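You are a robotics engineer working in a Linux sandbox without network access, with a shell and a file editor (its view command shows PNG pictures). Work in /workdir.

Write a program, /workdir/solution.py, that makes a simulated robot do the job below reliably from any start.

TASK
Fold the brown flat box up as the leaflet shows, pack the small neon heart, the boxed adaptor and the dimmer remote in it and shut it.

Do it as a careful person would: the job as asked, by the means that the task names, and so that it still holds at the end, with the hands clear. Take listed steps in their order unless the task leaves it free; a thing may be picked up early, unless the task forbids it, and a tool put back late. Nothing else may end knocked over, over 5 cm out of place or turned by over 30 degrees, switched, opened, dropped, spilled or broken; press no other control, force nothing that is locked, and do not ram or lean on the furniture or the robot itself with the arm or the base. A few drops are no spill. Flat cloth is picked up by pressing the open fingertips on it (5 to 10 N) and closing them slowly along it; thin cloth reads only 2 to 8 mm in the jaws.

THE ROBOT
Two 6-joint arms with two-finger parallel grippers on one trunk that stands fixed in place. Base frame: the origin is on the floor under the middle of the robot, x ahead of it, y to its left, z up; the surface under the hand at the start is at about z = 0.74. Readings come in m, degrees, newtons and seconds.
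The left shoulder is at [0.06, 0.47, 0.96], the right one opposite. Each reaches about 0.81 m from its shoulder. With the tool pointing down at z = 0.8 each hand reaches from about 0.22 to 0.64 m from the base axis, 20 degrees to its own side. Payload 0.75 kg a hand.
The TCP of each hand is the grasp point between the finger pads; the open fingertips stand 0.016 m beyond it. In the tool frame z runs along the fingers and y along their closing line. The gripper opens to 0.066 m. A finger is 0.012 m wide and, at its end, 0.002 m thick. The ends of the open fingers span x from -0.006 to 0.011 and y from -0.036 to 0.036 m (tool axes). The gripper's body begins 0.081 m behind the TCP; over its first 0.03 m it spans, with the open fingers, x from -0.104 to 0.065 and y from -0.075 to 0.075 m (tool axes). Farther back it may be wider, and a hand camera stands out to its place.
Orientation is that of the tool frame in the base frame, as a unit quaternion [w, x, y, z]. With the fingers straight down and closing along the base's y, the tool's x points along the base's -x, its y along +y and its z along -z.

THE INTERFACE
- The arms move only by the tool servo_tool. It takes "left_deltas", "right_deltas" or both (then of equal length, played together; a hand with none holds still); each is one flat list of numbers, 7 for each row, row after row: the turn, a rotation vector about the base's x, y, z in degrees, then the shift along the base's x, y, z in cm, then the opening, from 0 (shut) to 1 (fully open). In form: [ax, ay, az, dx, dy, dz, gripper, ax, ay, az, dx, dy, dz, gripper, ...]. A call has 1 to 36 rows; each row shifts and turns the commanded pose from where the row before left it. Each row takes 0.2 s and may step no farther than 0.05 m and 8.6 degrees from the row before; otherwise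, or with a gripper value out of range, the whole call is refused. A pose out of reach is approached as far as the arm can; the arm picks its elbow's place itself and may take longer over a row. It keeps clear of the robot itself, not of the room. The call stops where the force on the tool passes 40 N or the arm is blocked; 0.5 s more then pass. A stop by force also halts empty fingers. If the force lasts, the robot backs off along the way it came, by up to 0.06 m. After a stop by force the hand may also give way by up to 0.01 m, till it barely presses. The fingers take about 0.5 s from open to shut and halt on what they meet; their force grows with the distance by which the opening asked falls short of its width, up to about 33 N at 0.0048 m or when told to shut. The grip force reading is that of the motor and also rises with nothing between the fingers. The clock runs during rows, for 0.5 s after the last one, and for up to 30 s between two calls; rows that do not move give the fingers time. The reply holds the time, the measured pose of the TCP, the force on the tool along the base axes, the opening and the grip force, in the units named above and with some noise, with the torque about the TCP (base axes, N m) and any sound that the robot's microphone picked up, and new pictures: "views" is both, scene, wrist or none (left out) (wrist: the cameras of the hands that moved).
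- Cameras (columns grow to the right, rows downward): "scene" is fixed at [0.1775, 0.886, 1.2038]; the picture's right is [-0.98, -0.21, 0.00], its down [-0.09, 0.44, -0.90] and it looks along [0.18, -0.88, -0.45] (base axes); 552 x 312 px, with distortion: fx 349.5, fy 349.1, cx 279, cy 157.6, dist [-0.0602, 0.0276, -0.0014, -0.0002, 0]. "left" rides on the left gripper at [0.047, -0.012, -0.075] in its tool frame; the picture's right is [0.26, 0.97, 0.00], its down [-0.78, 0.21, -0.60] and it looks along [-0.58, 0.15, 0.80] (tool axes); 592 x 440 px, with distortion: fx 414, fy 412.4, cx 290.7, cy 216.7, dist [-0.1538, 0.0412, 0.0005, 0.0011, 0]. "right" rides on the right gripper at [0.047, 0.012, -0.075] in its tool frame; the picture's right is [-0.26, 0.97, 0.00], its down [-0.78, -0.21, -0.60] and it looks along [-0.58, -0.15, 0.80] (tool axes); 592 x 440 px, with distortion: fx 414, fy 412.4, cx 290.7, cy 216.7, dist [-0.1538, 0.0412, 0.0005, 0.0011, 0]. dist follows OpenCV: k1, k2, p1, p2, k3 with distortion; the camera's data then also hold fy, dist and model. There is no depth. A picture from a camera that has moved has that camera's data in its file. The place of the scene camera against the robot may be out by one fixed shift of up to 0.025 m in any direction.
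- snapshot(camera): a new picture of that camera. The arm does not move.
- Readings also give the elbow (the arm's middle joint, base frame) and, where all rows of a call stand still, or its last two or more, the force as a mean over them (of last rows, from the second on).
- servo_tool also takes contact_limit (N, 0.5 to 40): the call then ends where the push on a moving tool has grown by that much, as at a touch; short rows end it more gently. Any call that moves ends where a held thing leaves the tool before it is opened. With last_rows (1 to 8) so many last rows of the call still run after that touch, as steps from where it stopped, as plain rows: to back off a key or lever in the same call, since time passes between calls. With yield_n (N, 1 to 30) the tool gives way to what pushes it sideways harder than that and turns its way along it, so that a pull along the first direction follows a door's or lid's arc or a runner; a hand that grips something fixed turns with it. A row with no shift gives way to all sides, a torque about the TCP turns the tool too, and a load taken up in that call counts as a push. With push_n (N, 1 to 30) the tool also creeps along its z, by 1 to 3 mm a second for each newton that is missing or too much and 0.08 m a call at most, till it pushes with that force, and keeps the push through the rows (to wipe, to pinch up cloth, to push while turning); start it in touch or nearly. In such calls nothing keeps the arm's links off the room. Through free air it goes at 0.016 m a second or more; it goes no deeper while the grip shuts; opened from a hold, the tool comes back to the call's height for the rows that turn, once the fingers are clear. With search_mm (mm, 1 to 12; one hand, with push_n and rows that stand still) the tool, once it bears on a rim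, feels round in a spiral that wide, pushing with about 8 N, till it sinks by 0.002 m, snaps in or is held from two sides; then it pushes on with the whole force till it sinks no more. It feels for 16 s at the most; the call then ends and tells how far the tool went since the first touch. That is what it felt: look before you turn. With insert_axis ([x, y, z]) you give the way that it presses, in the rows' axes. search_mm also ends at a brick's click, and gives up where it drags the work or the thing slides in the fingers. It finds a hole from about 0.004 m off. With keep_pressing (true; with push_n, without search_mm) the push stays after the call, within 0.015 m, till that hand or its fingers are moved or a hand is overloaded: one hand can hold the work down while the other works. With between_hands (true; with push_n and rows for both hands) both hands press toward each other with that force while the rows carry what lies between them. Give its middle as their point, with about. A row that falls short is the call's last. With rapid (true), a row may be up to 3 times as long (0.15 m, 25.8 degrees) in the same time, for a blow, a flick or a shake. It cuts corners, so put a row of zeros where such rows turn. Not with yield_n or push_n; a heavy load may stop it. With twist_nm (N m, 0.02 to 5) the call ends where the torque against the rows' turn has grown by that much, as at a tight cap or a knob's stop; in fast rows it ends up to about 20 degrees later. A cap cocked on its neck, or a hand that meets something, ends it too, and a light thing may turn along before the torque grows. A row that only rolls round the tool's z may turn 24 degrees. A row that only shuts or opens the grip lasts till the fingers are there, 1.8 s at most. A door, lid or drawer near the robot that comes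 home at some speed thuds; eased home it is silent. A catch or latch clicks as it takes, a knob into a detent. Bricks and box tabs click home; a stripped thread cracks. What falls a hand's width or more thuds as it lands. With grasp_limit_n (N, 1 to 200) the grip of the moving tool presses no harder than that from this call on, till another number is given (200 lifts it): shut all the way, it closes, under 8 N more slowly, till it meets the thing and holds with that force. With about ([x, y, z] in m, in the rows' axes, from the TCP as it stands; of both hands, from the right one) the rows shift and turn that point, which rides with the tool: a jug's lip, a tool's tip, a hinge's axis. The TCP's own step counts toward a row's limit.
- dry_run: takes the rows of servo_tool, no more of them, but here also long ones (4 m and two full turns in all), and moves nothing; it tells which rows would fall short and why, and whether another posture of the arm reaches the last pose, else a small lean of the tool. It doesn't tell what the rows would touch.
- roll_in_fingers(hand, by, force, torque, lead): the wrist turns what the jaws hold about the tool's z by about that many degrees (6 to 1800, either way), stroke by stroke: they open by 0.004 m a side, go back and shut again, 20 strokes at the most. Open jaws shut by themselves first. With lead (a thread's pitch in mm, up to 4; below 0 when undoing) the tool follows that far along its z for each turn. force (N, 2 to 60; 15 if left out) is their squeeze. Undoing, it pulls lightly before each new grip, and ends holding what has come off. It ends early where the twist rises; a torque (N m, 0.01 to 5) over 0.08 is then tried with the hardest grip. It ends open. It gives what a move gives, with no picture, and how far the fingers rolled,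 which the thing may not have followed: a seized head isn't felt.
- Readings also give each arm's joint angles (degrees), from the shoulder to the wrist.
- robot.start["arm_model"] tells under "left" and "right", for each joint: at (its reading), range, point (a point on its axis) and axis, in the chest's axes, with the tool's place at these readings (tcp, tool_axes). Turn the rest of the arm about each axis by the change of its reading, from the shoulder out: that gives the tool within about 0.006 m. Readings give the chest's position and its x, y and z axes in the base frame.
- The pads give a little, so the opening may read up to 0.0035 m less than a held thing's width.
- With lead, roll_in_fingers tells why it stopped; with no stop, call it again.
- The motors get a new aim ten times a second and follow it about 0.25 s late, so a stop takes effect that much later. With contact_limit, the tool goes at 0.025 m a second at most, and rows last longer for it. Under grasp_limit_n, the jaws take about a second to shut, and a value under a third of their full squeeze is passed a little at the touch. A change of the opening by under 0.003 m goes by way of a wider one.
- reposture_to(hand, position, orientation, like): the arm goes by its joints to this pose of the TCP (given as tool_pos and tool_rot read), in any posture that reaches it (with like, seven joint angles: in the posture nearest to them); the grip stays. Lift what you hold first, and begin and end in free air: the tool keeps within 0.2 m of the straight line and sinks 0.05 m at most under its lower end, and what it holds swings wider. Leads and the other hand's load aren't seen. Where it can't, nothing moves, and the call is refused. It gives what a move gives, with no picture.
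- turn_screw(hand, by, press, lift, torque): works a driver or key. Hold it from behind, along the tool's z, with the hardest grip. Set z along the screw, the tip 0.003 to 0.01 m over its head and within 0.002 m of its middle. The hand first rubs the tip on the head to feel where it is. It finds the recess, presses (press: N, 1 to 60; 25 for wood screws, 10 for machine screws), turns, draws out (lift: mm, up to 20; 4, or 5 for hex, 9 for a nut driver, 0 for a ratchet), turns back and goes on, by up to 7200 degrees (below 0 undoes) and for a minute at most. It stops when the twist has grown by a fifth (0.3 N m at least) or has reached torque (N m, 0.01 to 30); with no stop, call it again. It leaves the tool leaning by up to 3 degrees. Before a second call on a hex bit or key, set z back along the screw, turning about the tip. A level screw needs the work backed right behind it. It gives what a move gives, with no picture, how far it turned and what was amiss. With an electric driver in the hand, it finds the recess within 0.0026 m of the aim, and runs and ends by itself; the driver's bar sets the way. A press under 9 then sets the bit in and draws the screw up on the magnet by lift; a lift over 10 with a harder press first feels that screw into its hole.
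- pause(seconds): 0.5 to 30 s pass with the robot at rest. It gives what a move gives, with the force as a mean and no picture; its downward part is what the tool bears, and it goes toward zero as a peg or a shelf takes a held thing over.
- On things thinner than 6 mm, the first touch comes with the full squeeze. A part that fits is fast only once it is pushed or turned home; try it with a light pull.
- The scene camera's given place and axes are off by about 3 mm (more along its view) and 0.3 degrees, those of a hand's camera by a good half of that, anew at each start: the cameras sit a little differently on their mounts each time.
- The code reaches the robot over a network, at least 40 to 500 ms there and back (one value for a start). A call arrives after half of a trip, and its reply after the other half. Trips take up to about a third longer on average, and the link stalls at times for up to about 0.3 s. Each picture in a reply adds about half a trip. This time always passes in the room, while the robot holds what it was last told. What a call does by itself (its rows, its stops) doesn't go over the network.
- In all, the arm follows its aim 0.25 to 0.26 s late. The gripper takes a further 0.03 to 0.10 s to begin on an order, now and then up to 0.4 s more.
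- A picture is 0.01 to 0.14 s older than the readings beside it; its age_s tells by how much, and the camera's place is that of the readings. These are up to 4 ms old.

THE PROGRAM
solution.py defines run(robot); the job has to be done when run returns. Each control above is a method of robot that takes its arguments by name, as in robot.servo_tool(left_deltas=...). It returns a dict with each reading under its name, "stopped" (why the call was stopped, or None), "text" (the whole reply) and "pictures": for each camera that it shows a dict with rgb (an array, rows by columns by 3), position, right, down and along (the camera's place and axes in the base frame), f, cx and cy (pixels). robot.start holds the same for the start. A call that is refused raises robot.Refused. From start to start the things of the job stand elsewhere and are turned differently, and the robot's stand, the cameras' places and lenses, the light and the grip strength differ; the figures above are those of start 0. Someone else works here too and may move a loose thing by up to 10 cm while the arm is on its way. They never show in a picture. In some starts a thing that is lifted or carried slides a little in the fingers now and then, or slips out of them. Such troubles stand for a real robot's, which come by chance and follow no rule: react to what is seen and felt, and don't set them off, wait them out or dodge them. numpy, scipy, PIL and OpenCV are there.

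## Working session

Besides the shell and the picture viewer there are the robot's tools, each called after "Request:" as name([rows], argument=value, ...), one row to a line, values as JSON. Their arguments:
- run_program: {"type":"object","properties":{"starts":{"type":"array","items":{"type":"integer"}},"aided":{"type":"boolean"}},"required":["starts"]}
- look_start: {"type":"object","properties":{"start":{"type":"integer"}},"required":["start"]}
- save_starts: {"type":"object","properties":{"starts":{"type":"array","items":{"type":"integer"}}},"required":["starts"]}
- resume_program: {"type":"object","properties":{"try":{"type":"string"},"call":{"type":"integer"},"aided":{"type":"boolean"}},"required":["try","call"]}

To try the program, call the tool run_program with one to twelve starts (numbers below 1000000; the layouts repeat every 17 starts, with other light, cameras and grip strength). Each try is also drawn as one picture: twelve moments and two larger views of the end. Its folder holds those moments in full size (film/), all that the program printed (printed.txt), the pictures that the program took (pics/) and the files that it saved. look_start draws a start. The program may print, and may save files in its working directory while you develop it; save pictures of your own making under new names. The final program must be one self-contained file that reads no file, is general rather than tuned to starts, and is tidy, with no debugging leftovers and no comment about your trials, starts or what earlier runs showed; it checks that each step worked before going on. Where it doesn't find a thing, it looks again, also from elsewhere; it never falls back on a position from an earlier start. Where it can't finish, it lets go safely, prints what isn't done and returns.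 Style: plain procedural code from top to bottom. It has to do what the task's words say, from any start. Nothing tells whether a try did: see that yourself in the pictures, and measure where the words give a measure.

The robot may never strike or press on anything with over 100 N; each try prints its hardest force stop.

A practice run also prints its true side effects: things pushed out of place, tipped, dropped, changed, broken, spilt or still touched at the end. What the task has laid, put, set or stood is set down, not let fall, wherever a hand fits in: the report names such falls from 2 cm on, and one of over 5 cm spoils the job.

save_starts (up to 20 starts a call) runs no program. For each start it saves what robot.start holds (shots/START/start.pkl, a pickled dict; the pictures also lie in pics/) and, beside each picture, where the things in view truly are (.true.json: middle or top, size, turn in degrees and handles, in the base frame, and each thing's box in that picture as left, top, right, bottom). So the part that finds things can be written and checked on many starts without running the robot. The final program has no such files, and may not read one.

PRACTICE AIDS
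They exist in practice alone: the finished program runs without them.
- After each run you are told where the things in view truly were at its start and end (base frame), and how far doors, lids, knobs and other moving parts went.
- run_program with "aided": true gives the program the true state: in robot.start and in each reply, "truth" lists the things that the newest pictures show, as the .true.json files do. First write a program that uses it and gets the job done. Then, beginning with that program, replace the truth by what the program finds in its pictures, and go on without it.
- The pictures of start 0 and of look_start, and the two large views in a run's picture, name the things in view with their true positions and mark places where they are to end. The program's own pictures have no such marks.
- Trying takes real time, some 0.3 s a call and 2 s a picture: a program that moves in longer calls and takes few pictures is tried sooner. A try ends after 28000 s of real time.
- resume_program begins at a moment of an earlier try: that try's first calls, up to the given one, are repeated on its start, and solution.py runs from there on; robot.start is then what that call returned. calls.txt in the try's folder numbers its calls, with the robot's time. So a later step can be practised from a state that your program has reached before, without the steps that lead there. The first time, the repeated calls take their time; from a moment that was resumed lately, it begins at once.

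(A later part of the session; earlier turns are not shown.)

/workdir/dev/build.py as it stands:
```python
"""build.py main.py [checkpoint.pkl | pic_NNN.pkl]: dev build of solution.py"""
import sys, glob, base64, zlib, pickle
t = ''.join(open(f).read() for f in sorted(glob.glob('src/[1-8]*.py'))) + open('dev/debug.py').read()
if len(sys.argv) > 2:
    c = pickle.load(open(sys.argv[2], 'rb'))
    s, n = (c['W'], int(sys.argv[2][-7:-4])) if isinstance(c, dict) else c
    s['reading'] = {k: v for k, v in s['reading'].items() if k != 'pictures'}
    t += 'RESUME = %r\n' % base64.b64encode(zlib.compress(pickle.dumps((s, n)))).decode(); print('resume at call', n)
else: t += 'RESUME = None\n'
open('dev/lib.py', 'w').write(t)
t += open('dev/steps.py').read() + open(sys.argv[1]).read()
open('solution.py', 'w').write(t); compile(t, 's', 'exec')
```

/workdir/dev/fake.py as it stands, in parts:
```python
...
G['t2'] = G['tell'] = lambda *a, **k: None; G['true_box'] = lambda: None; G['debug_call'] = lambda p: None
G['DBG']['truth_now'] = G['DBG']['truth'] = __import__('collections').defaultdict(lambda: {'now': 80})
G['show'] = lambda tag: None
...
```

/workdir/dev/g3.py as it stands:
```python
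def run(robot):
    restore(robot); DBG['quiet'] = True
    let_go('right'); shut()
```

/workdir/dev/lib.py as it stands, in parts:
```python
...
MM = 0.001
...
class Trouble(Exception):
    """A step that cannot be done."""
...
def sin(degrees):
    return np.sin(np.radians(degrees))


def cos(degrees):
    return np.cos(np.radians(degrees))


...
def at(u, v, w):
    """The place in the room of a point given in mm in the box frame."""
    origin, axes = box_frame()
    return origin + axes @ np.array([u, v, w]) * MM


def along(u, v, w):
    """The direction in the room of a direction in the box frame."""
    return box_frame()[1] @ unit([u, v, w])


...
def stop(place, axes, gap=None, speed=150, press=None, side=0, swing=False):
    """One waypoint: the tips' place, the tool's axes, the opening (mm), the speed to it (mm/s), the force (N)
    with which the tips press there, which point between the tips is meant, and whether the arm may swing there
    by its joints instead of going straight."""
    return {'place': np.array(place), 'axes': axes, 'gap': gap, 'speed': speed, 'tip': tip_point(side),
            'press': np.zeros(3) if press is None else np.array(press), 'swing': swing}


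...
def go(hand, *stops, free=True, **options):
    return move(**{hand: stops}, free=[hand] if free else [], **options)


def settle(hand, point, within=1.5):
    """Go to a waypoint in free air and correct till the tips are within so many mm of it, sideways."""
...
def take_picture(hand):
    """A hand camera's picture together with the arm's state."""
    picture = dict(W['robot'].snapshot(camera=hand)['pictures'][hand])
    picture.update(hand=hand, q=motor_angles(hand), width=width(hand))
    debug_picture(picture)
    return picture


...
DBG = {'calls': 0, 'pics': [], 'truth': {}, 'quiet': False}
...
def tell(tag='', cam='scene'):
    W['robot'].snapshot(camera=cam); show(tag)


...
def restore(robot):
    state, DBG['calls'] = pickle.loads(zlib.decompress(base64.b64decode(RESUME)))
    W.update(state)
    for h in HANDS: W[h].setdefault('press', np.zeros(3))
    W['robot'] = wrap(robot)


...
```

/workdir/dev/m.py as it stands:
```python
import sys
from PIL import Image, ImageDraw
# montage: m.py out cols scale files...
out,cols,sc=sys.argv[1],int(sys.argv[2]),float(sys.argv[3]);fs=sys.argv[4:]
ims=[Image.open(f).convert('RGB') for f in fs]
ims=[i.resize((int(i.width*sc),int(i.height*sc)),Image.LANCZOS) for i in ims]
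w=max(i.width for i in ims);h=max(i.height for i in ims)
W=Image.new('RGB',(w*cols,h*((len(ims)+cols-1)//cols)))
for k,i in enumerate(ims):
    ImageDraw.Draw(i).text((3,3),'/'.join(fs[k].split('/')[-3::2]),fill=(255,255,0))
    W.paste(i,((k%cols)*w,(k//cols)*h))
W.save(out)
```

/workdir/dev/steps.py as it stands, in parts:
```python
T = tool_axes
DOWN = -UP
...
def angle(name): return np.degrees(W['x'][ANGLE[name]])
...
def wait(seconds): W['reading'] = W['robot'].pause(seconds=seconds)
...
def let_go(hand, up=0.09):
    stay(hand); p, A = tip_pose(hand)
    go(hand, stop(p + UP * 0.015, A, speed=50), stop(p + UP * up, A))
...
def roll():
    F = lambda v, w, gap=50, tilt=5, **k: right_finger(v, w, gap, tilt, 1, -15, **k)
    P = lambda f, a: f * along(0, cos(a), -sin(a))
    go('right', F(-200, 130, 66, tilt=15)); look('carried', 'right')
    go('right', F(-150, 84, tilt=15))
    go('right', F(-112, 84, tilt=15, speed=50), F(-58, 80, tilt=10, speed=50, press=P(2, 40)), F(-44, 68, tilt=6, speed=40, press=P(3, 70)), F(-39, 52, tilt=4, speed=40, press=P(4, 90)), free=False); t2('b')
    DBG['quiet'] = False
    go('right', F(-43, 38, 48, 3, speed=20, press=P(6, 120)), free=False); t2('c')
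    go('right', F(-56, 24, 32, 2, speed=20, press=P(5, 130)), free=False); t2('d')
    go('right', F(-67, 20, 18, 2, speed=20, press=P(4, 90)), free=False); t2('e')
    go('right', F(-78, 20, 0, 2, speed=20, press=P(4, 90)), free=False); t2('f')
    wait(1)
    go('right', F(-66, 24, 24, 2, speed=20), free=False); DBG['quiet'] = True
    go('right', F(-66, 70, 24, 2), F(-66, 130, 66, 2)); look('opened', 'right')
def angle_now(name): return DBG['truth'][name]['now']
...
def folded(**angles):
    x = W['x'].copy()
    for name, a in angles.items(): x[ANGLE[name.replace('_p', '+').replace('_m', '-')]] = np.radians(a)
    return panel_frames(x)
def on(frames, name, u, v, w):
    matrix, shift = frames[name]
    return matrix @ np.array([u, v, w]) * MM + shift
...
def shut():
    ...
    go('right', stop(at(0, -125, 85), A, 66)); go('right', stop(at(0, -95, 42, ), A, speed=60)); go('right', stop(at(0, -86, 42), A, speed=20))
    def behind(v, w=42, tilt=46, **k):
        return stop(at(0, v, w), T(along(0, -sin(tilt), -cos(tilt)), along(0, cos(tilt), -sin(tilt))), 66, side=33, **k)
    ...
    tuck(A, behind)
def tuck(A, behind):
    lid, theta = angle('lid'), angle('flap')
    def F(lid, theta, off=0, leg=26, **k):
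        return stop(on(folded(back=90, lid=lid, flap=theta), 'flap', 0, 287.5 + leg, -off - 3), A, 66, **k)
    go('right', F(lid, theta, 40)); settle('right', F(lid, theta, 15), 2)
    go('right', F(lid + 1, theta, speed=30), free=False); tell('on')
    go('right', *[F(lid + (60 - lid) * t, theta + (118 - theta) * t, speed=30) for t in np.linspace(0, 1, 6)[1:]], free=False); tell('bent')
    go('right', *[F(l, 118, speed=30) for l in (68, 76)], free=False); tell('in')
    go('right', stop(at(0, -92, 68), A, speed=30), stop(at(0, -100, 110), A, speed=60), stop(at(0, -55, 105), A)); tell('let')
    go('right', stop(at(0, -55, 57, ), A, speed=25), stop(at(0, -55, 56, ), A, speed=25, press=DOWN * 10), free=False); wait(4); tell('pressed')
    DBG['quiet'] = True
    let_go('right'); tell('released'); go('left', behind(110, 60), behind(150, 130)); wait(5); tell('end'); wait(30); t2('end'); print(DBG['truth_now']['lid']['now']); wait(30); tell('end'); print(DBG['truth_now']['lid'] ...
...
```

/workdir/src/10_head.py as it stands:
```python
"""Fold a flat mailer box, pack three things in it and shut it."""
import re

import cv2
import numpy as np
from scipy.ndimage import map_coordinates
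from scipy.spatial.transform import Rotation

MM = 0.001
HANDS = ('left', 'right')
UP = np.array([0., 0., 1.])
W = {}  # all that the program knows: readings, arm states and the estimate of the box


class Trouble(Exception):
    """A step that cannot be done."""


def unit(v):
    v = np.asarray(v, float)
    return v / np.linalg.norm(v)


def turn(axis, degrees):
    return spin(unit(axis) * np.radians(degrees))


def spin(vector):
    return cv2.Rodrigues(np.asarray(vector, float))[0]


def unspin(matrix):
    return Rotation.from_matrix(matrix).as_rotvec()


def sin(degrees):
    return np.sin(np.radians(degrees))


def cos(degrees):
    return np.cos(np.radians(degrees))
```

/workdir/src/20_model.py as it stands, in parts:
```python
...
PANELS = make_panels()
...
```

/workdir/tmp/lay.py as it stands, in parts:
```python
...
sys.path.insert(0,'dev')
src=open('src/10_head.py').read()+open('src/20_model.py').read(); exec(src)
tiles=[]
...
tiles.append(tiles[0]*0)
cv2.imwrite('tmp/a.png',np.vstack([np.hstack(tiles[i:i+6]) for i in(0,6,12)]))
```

Request:
resume_program(try="047_start4", call=356, aided=true)

```text
start 4: the program ran to its end; ended at 753 s after 32 calls; force stops 0; side effects: none; picture: runs/049_start4/film.png
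truly, at the start (base frame, m): brown flat box middle [0.391, 0.135, 0.741], turned -10.0 degrees; small neon heart middle [0.578, -0.184, 0.749], turned 95.0 degrees; brown flat box inside top [0.391, 0.137, 0.743], turned -10.0 degrees; boxed adaptor middle [0.445, -0.15, 0.752], turned -106.0 degrees; dimmer remote middle [0.322, -0.143, 0.748], turned -102.0 degrees; slotted deck middle [0.475, -0.35, 0.773], turned -90.0 degrees; brown flat box left side middle [0.27, 0.156, 0.741], turned to 0.0 degrees (shut 90.0, open 0.0); pink light bar middle [0.34, -0.355, 0.749], turned -90.0 degrees; deck rest middle [0.475, -0.35, 0.75], turned -90.0 degrees; brown flat box left front ear middle [0.252, 0.05, 0.741], turned to -0.0 degrees (shut 90.0, open 0.0); brown flat box front wall middle [0.373, 0.028, 0.741], turned to -0.0 degrees (shut 90.0, open 0.0); green light bar middle [0.295, -0.355, 0.749], turned -90.0 degrees; brown flat box wall top middle [0.368, -0.001, 0.741], turned to -0.0 degrees (shut 90.0, open 0.0); brown flat box left back ear middle [0.288, 0.262, 0.741], turned to 0.0 degrees (shut 90.0, open 0.0); brown flat box back wall middle [0.409, 0.242, 0.741], turned to -0.0 degrees (shut 90.0, open 0.0); blue light bar middle [0.25, -0.355, 0.749], turned -90.0 degrees
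truly, at the end (base frame, m): brown flat box middle [0.367, 0.085, 0.741], turned 1.0 degrees; brown flat box inside top [0.367, 0.087, 0.743], turned 1.0 degrees; brown flat box lid flap middle [0.365, 0.201, 0.957], turned to 1.5 degrees (shut 90.0, open 0.0); brown flat box lid middle [0.365, 0.202, 0.858], turned to 40.5 degrees (shut 90.0, open 0.0); brown flat box right lid wing middle [0.459, 0.183, 0.862], turned to 85.8 degrees (shut 90.0, open 0.0); brown flat box wall top middle [0.368, 0.007, 0.795], turned to 89.7 degrees (shut 90.0, open 0.0); brown flat box left lid wing middle [0.272, 0.18, 0.862], turned to 86.0 degrees (shut 90.0, open 0.0); brown flat box inner wall middle [0.368, 0.011, 0.768], turned to 89.5 degrees (shut 90.0, open 0.0); brown flat box front wall middle [0.368, 0.004, 0.768], turned to 89.5 degrees (shut 90.0, open 0.0); brown flat box back wall middle [0.365, 0.184, 0.762], turned to 49.3 degrees (shut 90.0, open 0.0); brown flat box left side middle [0.27, 0.084, 0.768], turned to 89.2 degrees (shut 90.0, open 0.0); brown flat box right back ear middle [0.433, 0.166, 0.768], turned to 86.5 degrees (shut 90.0, open 0.0); brown flat box left back ear middle [0.298, 0.165, 0.768], turned to 86.6 degrees (shut 90.0, open 0.0); brown flat box right side middle [0.464, 0.087, 0.768], turned to 89.2 degrees (shut 90.0, open 0.0); leaflet middle [0.694, 0.244, 0.873], turned -87.0 degrees; green light bar middle [0.295, -0.355, 0.749], turned -90.0 degrees
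truly, parts that move: brown flat box left side turns from 90 (shut) to 0 (open) degrees: 0 at the start, 0 to 89.3 on the way, 89.2 at the end; brown flat box left front ear turns from 90 (shut) to 0 (open) degrees: -0 at the start, -0 to -0 on the way, -0 at the end; brown flat box front wall turns from 90 (shut) to 0 (open) degrees: -0 at the start, -0 to 89.7 on the way, 89.5 at the end; brown flat box wall top turns from 90 (shut) to 0 (open) degrees: -0 at the start, -0 to 89.7 on the way, 89.7 at the end; brown flat box left back ear turns from 90 (shut) to 0 (open) degrees: 0 at the start, 0 to 90.1 on the way, 86.6 at the end; brown flat box back wall turns from 90 (shut) to 0 (open) degrees: -0 at the start, -0 to 90.5 on the way, 49.3 at the end; brown flat box inner wall turns from 90 (shut) to 0 (open) degrees: 88.9 at the start, 88.9 to 89.6 on the way, 89.5 at the end; brown flat box right side turns from 90 (shut) to 0 (open) degrees: 89.2 at the start, 89.2 to 89.3 on the way, 89.2 at the end
#362 t653 l [ 3.9 60.6 63.6] e[ 3.9  0.6 -2.1] F[-3.  5.  2.] w65.7 
T363 behind (0.368, 0.103, 0.742, 1.0, 0) back=90 be+=90 flap=50 inner=89 lid=51 side+=89 side-=89 wing+=87 wing-=87
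#365 t661 r [  -0.3 -167.3  171.8] e[-0.3  2.7  1.8] F[ 2.  3. -0.] w66.0 
T366 left only (0.365, 0.099, 0.741, 0.0, 0) back=90 be+=90 flap=50 front=90 lid=51 side+=89 side-=89 top=90 wing+=87 wing-=87
CHECKPOINT tuck 366
#367 t663 r [ -2.1 -71.6 185.8] e[-2.1  0.1 -2.9] F[-2. -4. -0.] w66.0 
#368 t664 r [  0.8 -67.5 161.3] e[ 0.8 -0.6 -2.8] F[-1.  0.  1.] w66.0 
#369 t665 r [  1.  -66.4 148. ] e[ 1.  -0.8  1.2] F[ 0. -1.  2.] w66.0 
T370 on (0.365, 0.098, 0.741, 0.0, 0) back=90 be+=90 flap=51 front=90 lid=51 side+=89 side-=89 top=90 wing+=87 wing-=87
#371 t668 r [  4.5 -59.8 108.1] e[ 4.5 -3.8  3. ] F[-3. -6.  3.] w66.0 
T372 bent (0.368, 0.102, 0.741, 1.0, 0) back=87 be+=89 flap=90 front=90 lid=64 side+=89 side-=89 top=90 wing+=87 wing-=87
#373 t671 r [  5.7 -69.7  73.1] e[ 5.7 -5.   7.9] F[-2. -7.  7.] w66.0 
T374 in (0.369, 0.102, 0.741, 1.0, 0) back=86 be+=89 flap=87 front=90 lid=77 side+=89 side-=89 top=90 wing+=88 wing-=88
#375 t674 r [  6.8 -64.3 101. ] e[ 6.8 -9.3 -4. ] F[-4. -9. -0.] w66.0 
T376 let (0.368, 0.098, 0.741, 1.0, 0) back=84 be+=89 flap=79 front=90 lid=59 side+=89 side-=89 top=90 wing+=87 wing-=87
#377 t677 r [ -9.2 -50.8  49.3] e[-9.2  4.2 -6.7] F[3. 1. 9.] w65.7 
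T379 pressed (0.368, 0.097, 0.742, 1.0, 0) back=83 be+=89 flap=52 front=90 lid=61 side+=89 side-=89 top=90 wing+=87 wing-=87
T381 released (0.368, 0.096, 0.741, 1.0, 0) back=85 be+=89 flap=-16 front=90 lid=57 side+=89 side-=89 top=90 wing+=87 wing-=87
T384 end (0.367, 0.085, 0.741, 1.0, 0) back=49 be+=86 be-=87 front=90 inner=90 lid=40 side+=89 side-=89 top=90 wing+=86 wing-=86
end [ 18.1 -37.3 154.2] [ 2. -0. -1.] w66 front=89.5 top=89.7 inner=89.5 side+=89.2 side-=89.2 [0.367, 0.085, 0.741] 0
40.5
T388 end (0.367, 0.085, 0.741, 1.0, 0) back=49 be+=86 be-=87 front=90 inner=90 lid=40 side+=89 side-=89 top=90 wing+=86 wing-=86
40.5
```

```bash
cd /workdir
python3 - <<'E'
s=open('dev/steps.py').read()
s=s.replace("""    def F(lid, theta, off=0, leg=26, **k):
        return stop(on(folded(back=90, lid=lid, flap=theta), 'flap', 0, 287.5 + leg, -off - 3), A, 66, **k)""","""    def F(lid, theta, off=0, leg=28, more=0, **k):
        return stop(on(folded(back=90, lid=lid, flap=theta), 'flap', 0, 287.5 + leg, -off - 1) + more * MM * along(0, 1, 0), A, 66, **k)""")
s=s.replace("theta + (118 - theta) * t, speed=30)","theta + (115 - theta) * t, more=13 * t, speed=30)").replace("F(l, 118, speed=30) for l in (68, 76)","F(l, 115, more=13, speed=40) for l in (68, 77)")
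s=s.replace("""    go('right', stop(at(0, -55, 57, ), A, speed=25)""","""    if DBG['truth']['lid']['now'] < 70: raise Trouble('not in')
    go('right', stop(at(0, -55, 57, ), A, speed=25)""")
s=s.replace("def behind(v, w=42, tilt=46, **k):","def behind(v, w=50, tilt=43, **k):")
open('dev/steps.py','w').write(s)
E
python3 dev/build.py dev/g3.py runs/047_start4/ck_flap.pkl;  python3 dev/fake.py | tail -3
```

```text
resume at call 356
80
80
fake {'t': 109.0, 'calls': 16}
```

Request:
resume_program(try="047_start4", call=356, aided=true)

```text
start 4: the program crashed; ended at 675 s after 21 calls; force stops 0; side effects: order box lid is still touched; order box flap is still touched; picture: runs/050_start4/film.png
truly, at the start (base frame, m): brown flat box middle [0.391, 0.135, 0.741], turned -10.0 degrees; small neon heart middle [0.578, -0.184, 0.749], turned 95.0 degrees; brown flat box inside top [0.391, 0.137, 0.743], turned -10.0 degrees; boxed adaptor middle [0.445, -0.15, 0.752], turned -106.0 degrees; dimmer remote middle [0.322, -0.143, 0.748], turned -102.0 degrees; slotted deck middle [0.475, -0.35, 0.773], turned -90.0 degrees; brown flat box left side middle [0.27, 0.156, 0.741], turned to 0.0 degrees (shut 90.0, open 0.0); pink light bar middle [0.34, -0.355, 0.749], turned -90.0 degrees; deck rest middle [0.475, -0.35, 0.75], turned -90.0 degrees; brown flat box left front ear middle [0.252, 0.05, 0.741], turned to -0.0 degrees (shut 90.0, open 0.0); brown flat box front wall middle [0.373, 0.028, 0.741], turned to -0.0 degrees (shut 90.0, open 0.0); green light bar middle [0.295, -0.355, 0.749], turned -90.0 degrees; brown flat box wall top middle [0.368, -0.001, 0.741], turned to -0.0 degrees (shut 90.0, open 0.0); brown flat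 box left back ear middle [0.288, 0.262, 0.741], turned to 0.0 degrees (shut 90.0, open 0.0); brown flat box back wall middle [0.409, 0.242, 0.741], turned to -0.0 degrees (shut 90.0, open 0.0); blue light bar middle [0.25, -0.355, 0.749], turned -90.0 degrees
truly, at the end (base frame, m): brown flat box middle [0.367, 0.102, 0.741], turned 1.0 degrees; small neon heart middle [0.578, -0.184, 0.749], turned 95.0 degrees; brown flat box lid flap middle [0.368, 0.046, 0.881], turned to 69.8 degrees (shut 90.0, open 0.0); brown flat box lid middle [0.367, 0.124, 0.843], turned to 50.2 degrees (shut 90.0, open 0.0); brown flat box back wall middle [0.365, 0.183, 0.768], turned to 90.2 degrees (shut 90.0, open 0.0); brown flat box wall top middle [0.368, 0.023, 0.795], turned to 89.8 degrees (shut 90.0, open 0.0); brown flat box right back ear middle [0.433, 0.181, 0.768], turned to 89.7 degrees (shut 90.0, open 0.0); brown flat box front wall middle [0.368, 0.02, 0.768], turned to 89.5 degrees (shut 90.0, open 0.0); brown flat box right lid wing middle [0.46, 0.11, 0.83], turned to 86.9 degrees (shut 90.0, open 0.0); brown flat box left lid wing middle [0.274, 0.107, 0.83], turned to 86.9 degrees (shut 90.0, open 0.0); brown flat box right side middle [0.464, 0.104, 0.768], turned to 89.2 degrees (shut 90.0, open 0.0); brown flat box left side middle [0.27, 0.1, 0.768], turned to 89.2 degrees (shut 90.0, open 0.0); leaflet middle [0.694, 0.244, 0.873], turned -87.0 degrees; green light bar middle [0.295, -0.355, 0.749], turned -90.0 degrees; blue light bar middle [0.25, -0.355, 0.749], turned -90.0 degrees
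truly, parts that move: brown flat box left side turns from 90 (shut) to 0 (open) degrees: 0 at the start, 0 to 89.2 on the way, 89.2 at the end; brown flat box left front ear turns from 90 (shut) to 0 (open) degrees: -0 at the start, -0 to -0 on the way, -0 at the end; brown flat box front wall turns from 90 (shut) to 0 (open) degrees: -0 at the start, -0 to 89.5 on the way, 89.5 at the end; brown flat box wall top turns from 90 (shut) to 0 (open) degrees: -0 at the start, -0 to 89.8 on the way, 89.8 at the end; brown flat box left back ear turns from 90 (shut) to 0 (open) degrees: 0 at the start, 0 to 90.1 on the way, 90.1 at the end; brown flat box back wall turns from 90 (shut) to 0 (open) degrees: -0 at the start, -0 to 90.5 on the way, 90.2 at the end; brown flat box inner wall turns from 90 (shut) to 0 (open) degrees: 88.9 at the start, 88.9 to 89.4 on the way, 89.4 at the end; brown flat box right side turns from 90 (shut) to 0 (open) degrees: 89.2 at the start, 89.2 to 89.2 on the way, 89.2 at the end
#362 t653 l [ 1.7 58.9 70.9] e[ 1.7  0.  -1.6] F[-3.  5.  2.] w65.7 
T363 behind (0.367, 0.104, 0.742, 1.0, 1) back=90 be+=90 flap=50 inner=89 lid=49 side+=89 side-=89 wing+=87 wing-=87
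#365 t661 r [  -0.1 -167.5  173. ] e[-0.1  2.5  3. ] F[ 3.  2. -1.] w63.4 
T366 left only (0.365, 0.098, 0.741, 1.0, 0) back=90 be+=90 flap=50 front=90 lid=47 side+=89 side-=89 top=90 wing+=86 wing-=86
CHECKPOINT tuck 366
#367 t663 r [ -3.  -62.6 192.5] e[-3.   1.4 -3.9] F[-4. -3. -1.] w63.4 
#368 t664 r [  3.  -61.5 170.8] e[ 3.  -0.7 -0.9] F[-0.  1.  1.] w63.4 
#369 t665 r [  1.3 -60.9 171.4] e[ 1.3 -0.1 -0.2] F[ 3.  3. -0.] w63.4 
#370 t666 r [ -1.4 -61.6 154.3] e[-1.4 -1.  -0.1] F[-0. -1.  2.] w63.4 
T371 on (0.365, 0.097, 0.741, 1.0, 0) back=90 be+=90 flap=58 front=90 lid=47 side+=89 side-=89 top=90 wing+=86 wing-=86
#372 t669 r [  1.8 -46.5 106.4] e[ 1.8 -3.9  3.1] F[-3. -7.  3.] w63.7 
T373 bent (0.367, 0.103, 0.741, 1.0, 0) back=89 be+=90 flap=120 front=90 lid=58 side+=89 side-=89 top=90 wing+=87 wing-=87
#374 t671 r [ -1.6 -54.   61.2] e[-1.6 -3.2  0.2] F[0. 0. 2.] w63.4 
T375 in (0.367, 0.102, 0.741, 1.0, 0) back=90 be+=90 flap=63 front=90 lid=51 side+=89 side-=89 top=90 wing+=87 wing-=87
#376 t675 r [ -2.5 -59.1 104.3] e[-2.5 -4.1 -0.7] F[-4. -5.  1.] w63.7 
T377 let (0.367, 0.102, 0.741, 1.0, 0) back=90 be+=90 flap=70 front=90 lid=50 side+=89 side-=89 top=90 wing+=87 wing-=87
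Traceback (most recent call last):
  File "solution.py", line 846, in run
    let_go('right'); shut()
                     ~~~~^^
  File "solution.py", line 827, in shut
    tuck(A, behind)
    ~~~~^^^^^^^^^^^
  File "solution.py", line 837, in tuck
    if DBG['truth']['lid']['now'] < 70: raise Trouble('not in')
                                        ^^^^^^^^^^^^^^^^^^^^^^^
<run_path>.Trouble: not in
```

```bash
cd /workdir
python3 - <<'E'
s=open('dev/steps.py').read()
a=s.index('def tuck'); b=s.index("    DBG['quiet'] = True\n    let_go('right'); tell('released')")
s=s[:a]+'''def behind(v, w=50, tilt=43, **k):
    return stop(at(0, v, w), T(along(0, -sin(tilt), -cos(tilt)), along(0, cos(tilt), -sin(tilt))), 66, side=33, **k)
def tuck(*_):
    lid, theta = angle('lid'), angle('flap')
    axes = lambda tilt: T(along(0, sin(tilt), -cos(tilt)), along(0, 1, 0))
    def F(lid, theta, tilt, gap, off=0, leg=28, more=0, **k):
        return stop(on(folded(back=90, lid=lid, flap=theta), 'flap', 0, 287.5 + leg, -off) + more * MM * along(0, 1, 0), axes(tilt), gap, side=-gap / 2, **k)
    def L(lid, tilt, gap, **k):
        return stop(on(folded(back=90, lid=lid), 'lid', 0, 258, 0), axes(tilt), gap, side=gap / 2, **k)
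    go('right', F(lid, theta, 30, 50, 40, swing=True)); settle('right', F(lid, theta, 30, 50, 15), 2)
    go('right', F(lid + 1, theta, 30, 50, speed=30), *[F(lid + (60 - lid) * t, theta + (112 - theta) * t, 30 + 12 * t, 50 - 18 * t, more=11 * t, speed=30) for t in np.linspace(0, 1, 6)[1:]], free=False); tell('bent')
    go('right', F(68, 112, 43, 32, more=11, speed=40), F(77, 112, 44, 32, more=11, speed=40), free=False); tell('in')
    go('right', L(79, 25, 50, speed=30), L(80, 5, 66, speed=30), free=False); tell('let'); take_picture('right')
    if DBG['truth']['flap']['now'] < 85: raise Trouble('not in')
    go('right', L(91, 5, 66, speed=25), L(91, 5, 66, speed=25, press=DOWN * 8), free=False); wait(4); tell('pressed')
'''+s[b:]
open('dev/steps.py','w').write(s)
open('dev/g3.py','w').write('''def run(robot):
    restore(robot); DBG['quiet'] = False
    tuck()
''')
E
python3 dev/build.py dev/g3.py runs/050_start4/ck_tuck.pkl; sed -i "s/{'now': 80}/{'now': 90}/" dev/fake.py; python3 dev/fake.py | tail -5
```

```text
resume at call 366
    pickle.dump(dict(picture=picture, W={k: v for k, v in W.items() if k != 'robot'}, truth=DBG.get('truth_now')), f)
    ~~~~~~~~~~~^^^^^^^^^^^^^^^^^^^^^^^^^^^^^^^^^^^^^^^^^^^^^^^^^^^^^^^^^^^^^^^^^^^^^^^^^^^^^^^^^^^^^^^^^^^^^^^^^^^^^^
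_pickle.PicklingError: Can't pickle <function <lambda> at 0x7ff85e700a40>: attribute lookup <lambda> on __main__ failed

fake {'t': 12.3, 'calls': 5}
```

Request:
resume_program(try="050_start4", call=366, aided=true)

```text
start 4: the program crashed; ended at 675 s after 9 calls; force stops 0; side effects: order box lid is still touched; picture: runs/051_start4/film.png
truly, at the start (base frame, m): brown flat box middle [0.391, 0.135, 0.741], turned -10.0 degrees; small neon heart middle [0.578, -0.184, 0.749], turned 95.0 degrees; brown flat box inside top [0.391, 0.137, 0.743], turned -10.0 degrees; boxed adaptor middle [0.445, -0.15, 0.752], turned -106.0 degrees; dimmer remote middle [0.322, -0.143, 0.748], turned -102.0 degrees; slotted deck middle [0.475, -0.35, 0.773], turned -90.0 degrees; brown flat box left side middle [0.27, 0.156, 0.741], turned to 0.0 degrees (shut 90.0, open 0.0); pink light bar middle [0.34, -0.355, 0.749], turned -90.0 degrees; deck rest middle [0.475, -0.35, 0.75], turned -90.0 degrees; brown flat box left front ear middle [0.252, 0.05, 0.741], turned to -0.0 degrees (shut 90.0, open 0.0); brown flat box front wall middle [0.373, 0.028, 0.741], turned to -0.0 degrees (shut 90.0, open 0.0); green light bar middle [0.295, -0.355, 0.749], turned -90.0 degrees; brown flat box wall top middle [0.368, -0.001, 0.741], turned to -0.0 degrees (shut 90.0, open 0.0); brown flat box left back ear middle [0.288, 0.262, 0.741], turned to 0.0 degrees (shut 90.0, open 0.0); brown flat box back wall middle [0.409, 0.242, 0.741], turned to -0.0 degrees (shut 90.0, open 0.0); blue light bar middle [0.25, -0.355, 0.749], turned -90.0 degrees
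truly, at the end (base frame, m): brown flat box middle [0.365, 0.098, 0.741], turned 1.0 degrees; small neon heart middle [0.578, -0.184, 0.749], turned 95.0 degrees; boxed adaptor middle [0.445, -0.15, 0.752], turned -106.0 degrees; brown flat box lid flap middle [0.367, 0.016, 0.813], turned to 62.0 degrees (shut 90.0, open 0.0); brown flat box back wall middle [0.364, 0.179, 0.768], turned to 90.5 degrees (shut 90.0, open 0.0); brown flat box lid middle [0.365, 0.105, 0.812], turned to 76.1 degrees (shut 90.0, open 0.0); brown flat box right back ear middle [0.432, 0.177, 0.768], turned to 90.0 degrees (shut 90.0, open 0.0); brown flat box right lid wing middle [0.458, 0.098, 0.793], turned to 87.7 degrees (shut 90.0, open 0.0); brown flat box left lid wing middle [0.273, 0.095, 0.793], turned to 87.7 degrees (shut 90.0, open 0.0); brown flat box right side middle [0.462, 0.099, 0.768], turned to 89.2 degrees (shut 90.0, open 0.0); brown flat box left side middle [0.269, 0.097, 0.768], turned to 89.2 degrees (shut 90.0, open 0.0); leaflet middle [0.694, 0.244, 0.873], turned -87.0 degrees; pink light bar middle [0.34, -0.355, 0.749], turned -90.0 degrees; green light bar middle [0.295, -0.355, 0.749], turned -90.0 degrees; slotted deck middle [0.475, -0.35, 0.773], turned -90.0 degrees; blue light bar middle [0.25, -0.355, 0.749], turned -90.0 degrees
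truly, parts that move: brown flat box left side turns from 90 (shut) to 0 (open) degrees: 0 at the start, 0 to 89.2 on the way, 89.2 at the end; brown flat box left front ear turns from 90 (shut) to 0 (open) degrees: -0 at the start, -0 to -0 on the way, -0 at the end; brown flat box front wall turns from 90 (shut) to 0 (open) degrees: -0 at the start, -0 to 89.5 on the way, 89.5 at the end; brown flat box wall top turns from 90 (shut) to 0 (open) degrees: -0 at the start, -0 to 89.8 on the way, 89.8 at the end; brown flat box left back ear turns from 90 (shut) to 0 (open) degrees: 0 at the start, 0 to 90.1 on the way, 89.6 at the end; brown flat box back wall turns from 90 (shut) to 0 (open) degrees: -0 at the start, -0 to 90.5 on the way, 90.5 at the end; brown flat box inner wall turns from 90 (shut) to 0 (open) degrees: 88.9 at the start, 88.9 to 89.4 on the way, 89.4 at the end; brown flat box right side turns from 90 (shut) to 0 (open) degrees: 89.2 at the start, 89.2 to 89.2 on the way, 89.2 at the end
#367 t665 r [  0.6 -42.8 201.2] e[ 0.6 -0.6 -6.7] F[-3. -5. -2.] w50.2 
#368 t666 r [  0.2 -40.  180.8] e[ 0.2 -1.  -2.4] F[0. 0. 1.] w50.2 
#369 t670 r [  2.2 -36.5 118.3] e[ 2.2 -3.4  4.2] F[-0. -2.  4.] w32.0 
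T370 bent (0.368, 0.103, 0.741, 1.0, 0) back=90 be+=90 flap=113 front=90 lid=58 side+=89 side-=89 top=90 wing+=87 wing-=87
#371 t672 r [  3.  -46.4  77. ] e[ 3.  -4.6  4.9] F[-1. -4.  4.] w32.3 
T372 in (0.368, 0.103, 0.741, 1.0, 0) back=90 be+=90 flap=113 front=90 lid=75 side+=89 side-=89 top=90 wing+=88 wing-=88
#373 t675 r [ -2.3 -71.9  80.2] e[-2.3  0.5  5.7] F[-3. -4.  1.] w65.7 
T374 let (0.365, 0.098, 0.741, 1.0, 0) back=90 be+=90 flap=62 front=90 lid=76 side+=89 side-=89 top=90 wing+=88 wing-=88
Traceback (most recent call last):
  File "solution.py", line 850, in run
    tuck()
    ~~~~^^
  File "solution.py", line 841, in tuck
    if DBG['truth']['flap']['now'] < 85: raise Trouble('not in')
                                         ^^^^^^^^^^^^^^^^^^^^^^^
<run_path>.Trouble: not in
```

```bash
cd /workdir; python3 - <<'E'
s=open('dev/steps.py').read()
s=s.replace("F(77, 112, 44, 32, more=11, speed=40), free=False)","F(83, 110, 44, 32, more=11, speed=40), free=False)")
s=s.replace("L(79, 25, 50, speed=30), L(80, 5, 66, speed=30)","L(85, 25, 32, speed=30), L(85, 8, 32, speed=30)").replace("L(91, 5, 66, speed=25), L(91, 5, 66, speed=25, press=DOWN * 8)","L(92, 8, 32, speed=25), L(92, 8, 32, speed=25, press=DOWN * 8)")
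open('dev/steps.py','w').write(s)
E
python3 dev/build.py dev/g3.py runs/050_start4/ck_tuck.pkl
```

```text
resume at call 366
```

Request:
resume_program(try="050_start4", call=366, aided=true)

```text
start 4: the program crashed; ended at 723 s after 19 calls; force stops 0; side effects: none; picture: runs/052_start4/film.png
truly, at the start (base frame, m): brown flat box middle [0.391, 0.135, 0.741], turned -10.0 degrees; small neon heart middle [0.578, -0.184, 0.749], turned 95.0 degrees; brown flat box inside top [0.391, 0.137, 0.743], turned -10.0 degrees; boxed adaptor middle [0.445, -0.15, 0.752], turned -106.0 degrees; dimmer remote middle [0.322, -0.143, 0.748], turned -102.0 degrees; slotted deck middle [0.475, -0.35, 0.773], turned -90.0 degrees; brown flat box left side middle [0.27, 0.156, 0.741], turned to 0.0 degrees (shut 90.0, open 0.0); pink light bar middle [0.34, -0.355, 0.749], turned -90.0 degrees; deck rest middle [0.475, -0.35, 0.75], turned -90.0 degrees; brown flat box left front ear middle [0.252, 0.05, 0.741], turned to -0.0 degrees (shut 90.0, open 0.0); brown flat box front wall middle [0.373, 0.028, 0.741], turned to -0.0 degrees (shut 90.0, open 0.0); green light bar middle [0.295, -0.355, 0.749], turned -90.0 degrees; brown flat box wall top middle [0.368, -0.001, 0.741], turned to -0.0 degrees (shut 90.0, open 0.0); brown flat box left back ear middle [0.288, 0.262, 0.741], turned to 0.0 degrees (shut 90.0, open 0.0); brown flat box back wall middle [0.409, 0.242, 0.741], turned to -0.0 degrees (shut 90.0, open 0.0); blue light bar middle [0.25, -0.355, 0.749], turned -90.0 degrees
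truly, at the end (base frame, m): small neon heart middle [0.578, -0.184, 0.749], turned 95.0 degrees; boxed adaptor middle [0.445, -0.15, 0.752], turned -106.0 degrees; dimmer remote middle [0.322, -0.143, 0.748], turned -102.0 degrees; brown flat box wall top middle [0.364, 0.02, 0.795], turned to 89.9 degrees (shut 90.0, open 0.0); brown flat box lid middle [0.364, 0.105, 0.797], turned to 90.4 degrees (shut 90.0, open 0.0); brown flat box lid flap middle [0.364, 0.028, 0.778], turned to 88.8 degrees (shut 90.0, open 0.0); brown flat box inner wall middle [0.364, 0.023, 0.768], turned to 89.5 degrees (shut 90.0, open 0.0); brown flat box front wall middle [0.364, 0.016, 0.768], turned to 89.5 degrees (shut 90.0, open 0.0); brown flat box back wall middle [0.365, 0.181, 0.768], turned to 87.5 degrees (shut 90.0, open 0.0); brown flat box right lid wing middle [0.457, 0.101, 0.777], turned to 87.9 degrees (shut 90.0, open 0.0); brown flat box left lid wing middle [0.272, 0.102, 0.777], turned to 87.9 degrees (shut 90.0, open 0.0); brown flat box right side middle [0.461, 0.098, 0.768], turned to 89.2 degrees (shut 90.0, open 0.0); brown flat box left side middle [0.268, 0.098, 0.768], turned to 89.2 degrees (shut 90.0, open 0.0); leaflet middle [0.694, 0.244, 0.873], turned -87.0 degrees; pink light bar middle [0.34, -0.355, 0.749], turned -90.0 degrees; slotted deck middle [0.475, -0.35, 0.773], turned -90.0 degrees
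truly, parts that move: brown flat box left side turns from 90 (shut) to 0 (open) degrees: 0 at the start, 0 to 89.2 on the way, 89.2 at the end; brown flat box left front ear turns from 90 (shut) to 0 (open) degrees: -0 at the start, -0 to -0 on the way, -0 at the end; brown flat box front wall turns from 90 (shut) to 0 (open) degrees: -0 at the start, -0 to 89.8 on the way, 89.5 at the end; brown flat box wall top turns from 90 (shut) to 0 (open) degrees: -0 at the start, -0 to 89.9 on the way, 89.9 at the end; brown flat box left back ear turns from 90 (shut) to 0 (open) degrees: 0 at the start, 0 to 0 on the way, 0 at the end; brown flat box back wall turns from 90 (shut) to 0 (open) degrees: -0 at the start, -0 to 90.5 on the way, 87.5 at the end; brown flat box lid turns from 90 (shut) to 0 (open) degrees: 47.4 at the start, 46.9 to 90.4 on the way, 90.4 at the end; brown flat box right lid wing turns from 90 (shut) to 0 (open) degrees: 86.3 at the start, 86.2 to 87.9 on the way, 87.9 at the end
#367 t665 r [  0.6 -42.8 201.2] e[ 0.6 -0.6 -6.7] F[-3. -5. -2.] w50.2 
#368 t666 r [  0.2 -40.  180.8] e[ 0.2 -1.  -2.4] F[0. 0. 1.] w50.2 
#369 t670 r [  2.2 -36.5 118.3] e[ 2.2 -3.4  4.2] F[-0. -2.  4.] w32.0 
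T370 bent (0.368, 0.103, 0.741, 1.0, 0) back=90 flap=113 front=90 lid=58 side+=89 side-=89 top=90 wing+=87 wing-=87
#371 t672 r [  3.5 -46.5  62.7] e[ 3.5 -3.9  6.1] F[-1. -5.  6.] w32.3 
T372 in (0.368, 0.103, 0.741, 1.0, 0) back=90 flap=114 front=90 lid=81 side+=89 side-=89 top=90 wing+=88 wing-=88
#373 t675 r [ -1.8 -57.6  69.4] e[-1.8 -0.8  4.8] F[-3. -4.  2.] w32.0 
T374 let (0.365, 0.1, 0.741, 0.0, 0) back=88 flap=94 front=90 lid=84 side+=89 side-=89 top=90 wing+=88 wing-=88
#376 t677 r [ -2.1 -58.3  56.9] e[-2.1 -0.8  7.5] F[-0. -2. 20.] w31.4 
T378 pressed None back=88 flap=89 front=90 inner=90 lid=90 side+=89 side-=89 top=90 wing+=88 wing-=88
T380 released None back=88 flap=89 front=90 inner=90 lid=90 side+=89 side-=89 top=90 wing+=88 wing-=88
T383 end None back=88 flap=89 front=90 inner=90 lid=90 side+=89 side-=89 top=90 wing+=88 wing-=88
Traceback (most recent call last):
  File "solution.py", line 850, in run
    tuck()
    ~~~~^^
  File "solution.py", line 844, in tuck
    let_go('right'); tell('released'); go('left', behind(110, 60), behind(150, 130)); wait(5); tell('end'); wait(30); t2('end'); print(DBG['truth_now']['lid']['now']); wait(30); tell('end'); print(DBG['truth_now']['lid']['now'])
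                                                                                                                      ~~^^^^^^^
  File "solution.py", line 847, in t2
    print(tag, in_box(tip_pose('right', which * width('right') / MM / 2)[0]).round(1), np.round(r['right_force']), 'w%.0f' % (width('right') * 1000), *['%s=%.1f' % (k, t[k]['now']) for k in ('front', 'top', 'inner', 'side+', 'front ear+', 'side-', 'front ear-') if k in t], t['brown flat box']['centre'], r['text'].count('click'))
                                                                                                                                                                                                                                                                                  ~^^^^^^^^^^^^^^^^^^
KeyError: 'brown flat box'
```

```bash
cd /workdir; cp dev/steps.py dev/steps_052.py
cat dev/e3.py | head -50; ls shots/5 shots/5/pics; python3 - <<'E'
import json,glob,cv2,numpy as np,sys
sys.path.insert(0,'dev')
exec(open('src/10_head.py').read()); exec(open('src/20_model.py').read())
tiles=[]; names={}
for s in range(17):
    T={}
    for f in glob.glob('shots/%d/pics/*.true.json'%s):
        j=json.load(open(f)); j=j['things'] if isinstance(j,dict) else j
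        for t in j: T[t['name']]=t
    im=np.full((330,250,3),255,'u1'); P=lambda x,y:(int((x-0.1)*330),int((0.6-y)*330))
    for x in np.arange(0.1,0.9,0.1): cv2.line(im,P(x,0.6),P(x,-0.5),(225,225,225))
    for y in np.arange(-0.4,0.6,0.1): cv2.line(im,P(0,y),P(1,y),(225,225,225) if abs(y)>.01 else (150,150,150))
    b=T['brown flat box']; R=spin([0,0,np.radians(b['yaw'])])[:2,:2]
    for p in PANELS.values(): cv2.polylines(im,[np.array([P(*(R@np.array(q)*MM+b['centre'][:2])) for q in p[3]])],True,(30,90,150))
    for n,t in T.items():
        if n.startswith('brown') or 'centre' not in t: continue
        names.setdefault(n,[]).append(s)
        R=spin([0,0,np.radians(t.get('yaw',0))])[:2,:2]; a,c=np.array(t['size'][:2])/2
        col={'small neon heart':(200,0,200),'boxed adaptor':(255,0,0),'dimmer remote':(0,160,0)}.get(n,(90,90,90))
        cv2.polylines(im,[np.array([P(*(R@np.array(q)+t['centre'][:2])) for q in [(a,c),(-a,c),(-a,-c),(a,-c)]])],True,col,1+(col[0]!=90))
    cv2.putText(im,str(s),(3,15),0,0.6,(0,0,0),2); tiles.append(im)
tiles.append(tiles[0]*0)
cv2.imwrite('tmp/a.png',np.vstack([np.hstack(tiles[i:i+6]) for i in (0,6,12)]))
print({k:len(v) for k,v in names.items()})
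E
```

```text
def begin(robot):
    W['robot'] = wrap(robot); W['reading'] = robot.start
    set_up_estimate(); set_up_arms(robot.start)
    b = DBG['truth']['brown flat box']
    W['x'][:3] = b['centre'][0], b['centre'][1], np.radians(b['yaw'])
    W['P'][:3, :3] = np.diag([0.0005, 0.0005, 0.005]) ** 2
    T = tool_axes
    go('right', stop([0.33, -0.25, 1.0], T([0, 0, -1], [0, 1, 0])))
    for p, z, y in [((-40, 120, 250), (-.4, 0, -1), (0, 1, 0)), ((0, 130, 150), (0, 0, -1), (1, 0, 0)), ((-60, 60, 110), (0.2, -0.2, -1), (0.5, 1, 0)), ((-60, 60, 130), (0, 0, -1), (-0.6, 1, 0))]:
        settle('left', at(*p), T(along(*z), along(*y)), within=5)
        fit_flat(take_picture('left'))
    go('left', stop([0.33, 0.35, 1.0], T([0, 0, -1], [0, 1, 0])))
    for p, z, y in [((-40, -160, 200), (0, 0.1, -1), (-1, 0.3, 0)), ((-90, -120, 150), (0, 0.2, -1), (0, 1, 0)), ((0, -140, 100), (0, 0.4, -1), (-1, 0, 0))]:
        settle('right', at(*p), T(along(*z), along(*y)), within=5)
        fit_flat(take_picture('right'))
    print(W['x'], np.sqrt(np.diag(W['P'])))
    checkpoint('cal')
def run(robot):
    begin(robot)
shots/5:
pics
start.pkl

shots/5/pics:
000_left.json
000_left.png
000_left.true.json
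000_right.json
000_right.png
000_right.true.json
000_scene.json
000_scene.png
000_scene.true.json
{'small neon heart': 17, 'boxed adaptor': 17, 'dimmer remote': 17, 'slotted deck': 8, 'deck rest': 5, 'pink light bar': 9, 'leaflet': 1, 'green light bar': 7, 'blue light bar': 6}
```

View /workdir/tmp/a.png

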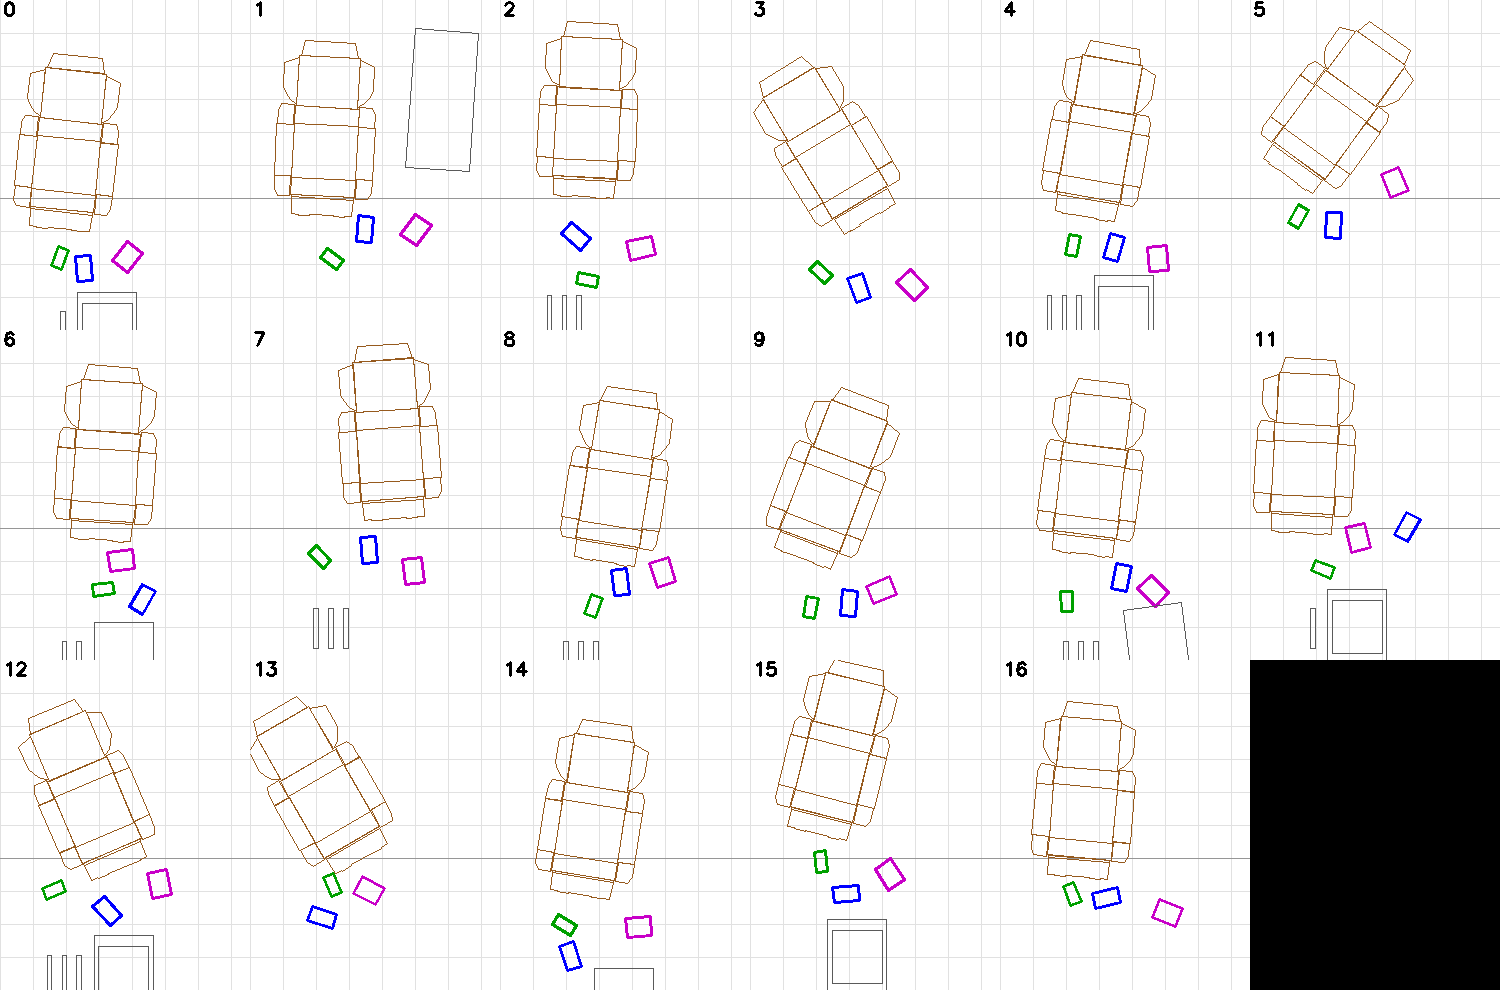

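```bash
cd /workdir; python3 dev/m.py tmp/a.png 5 0.55 $(for s in 0 1 2 3 4 5 6 7 8 9 10 11 12 13 14 15 16; do echo shots/$s/pics/000_right.png; done); python3 dev/m.py tmp/b.png 4 0.75 $(for s in 0 1 2 3 5 6 7 8 9 10 11 12 13 14 15 16; do echo shots/$s/pics/000_scene.png; done)
```

```text
(no output)
```

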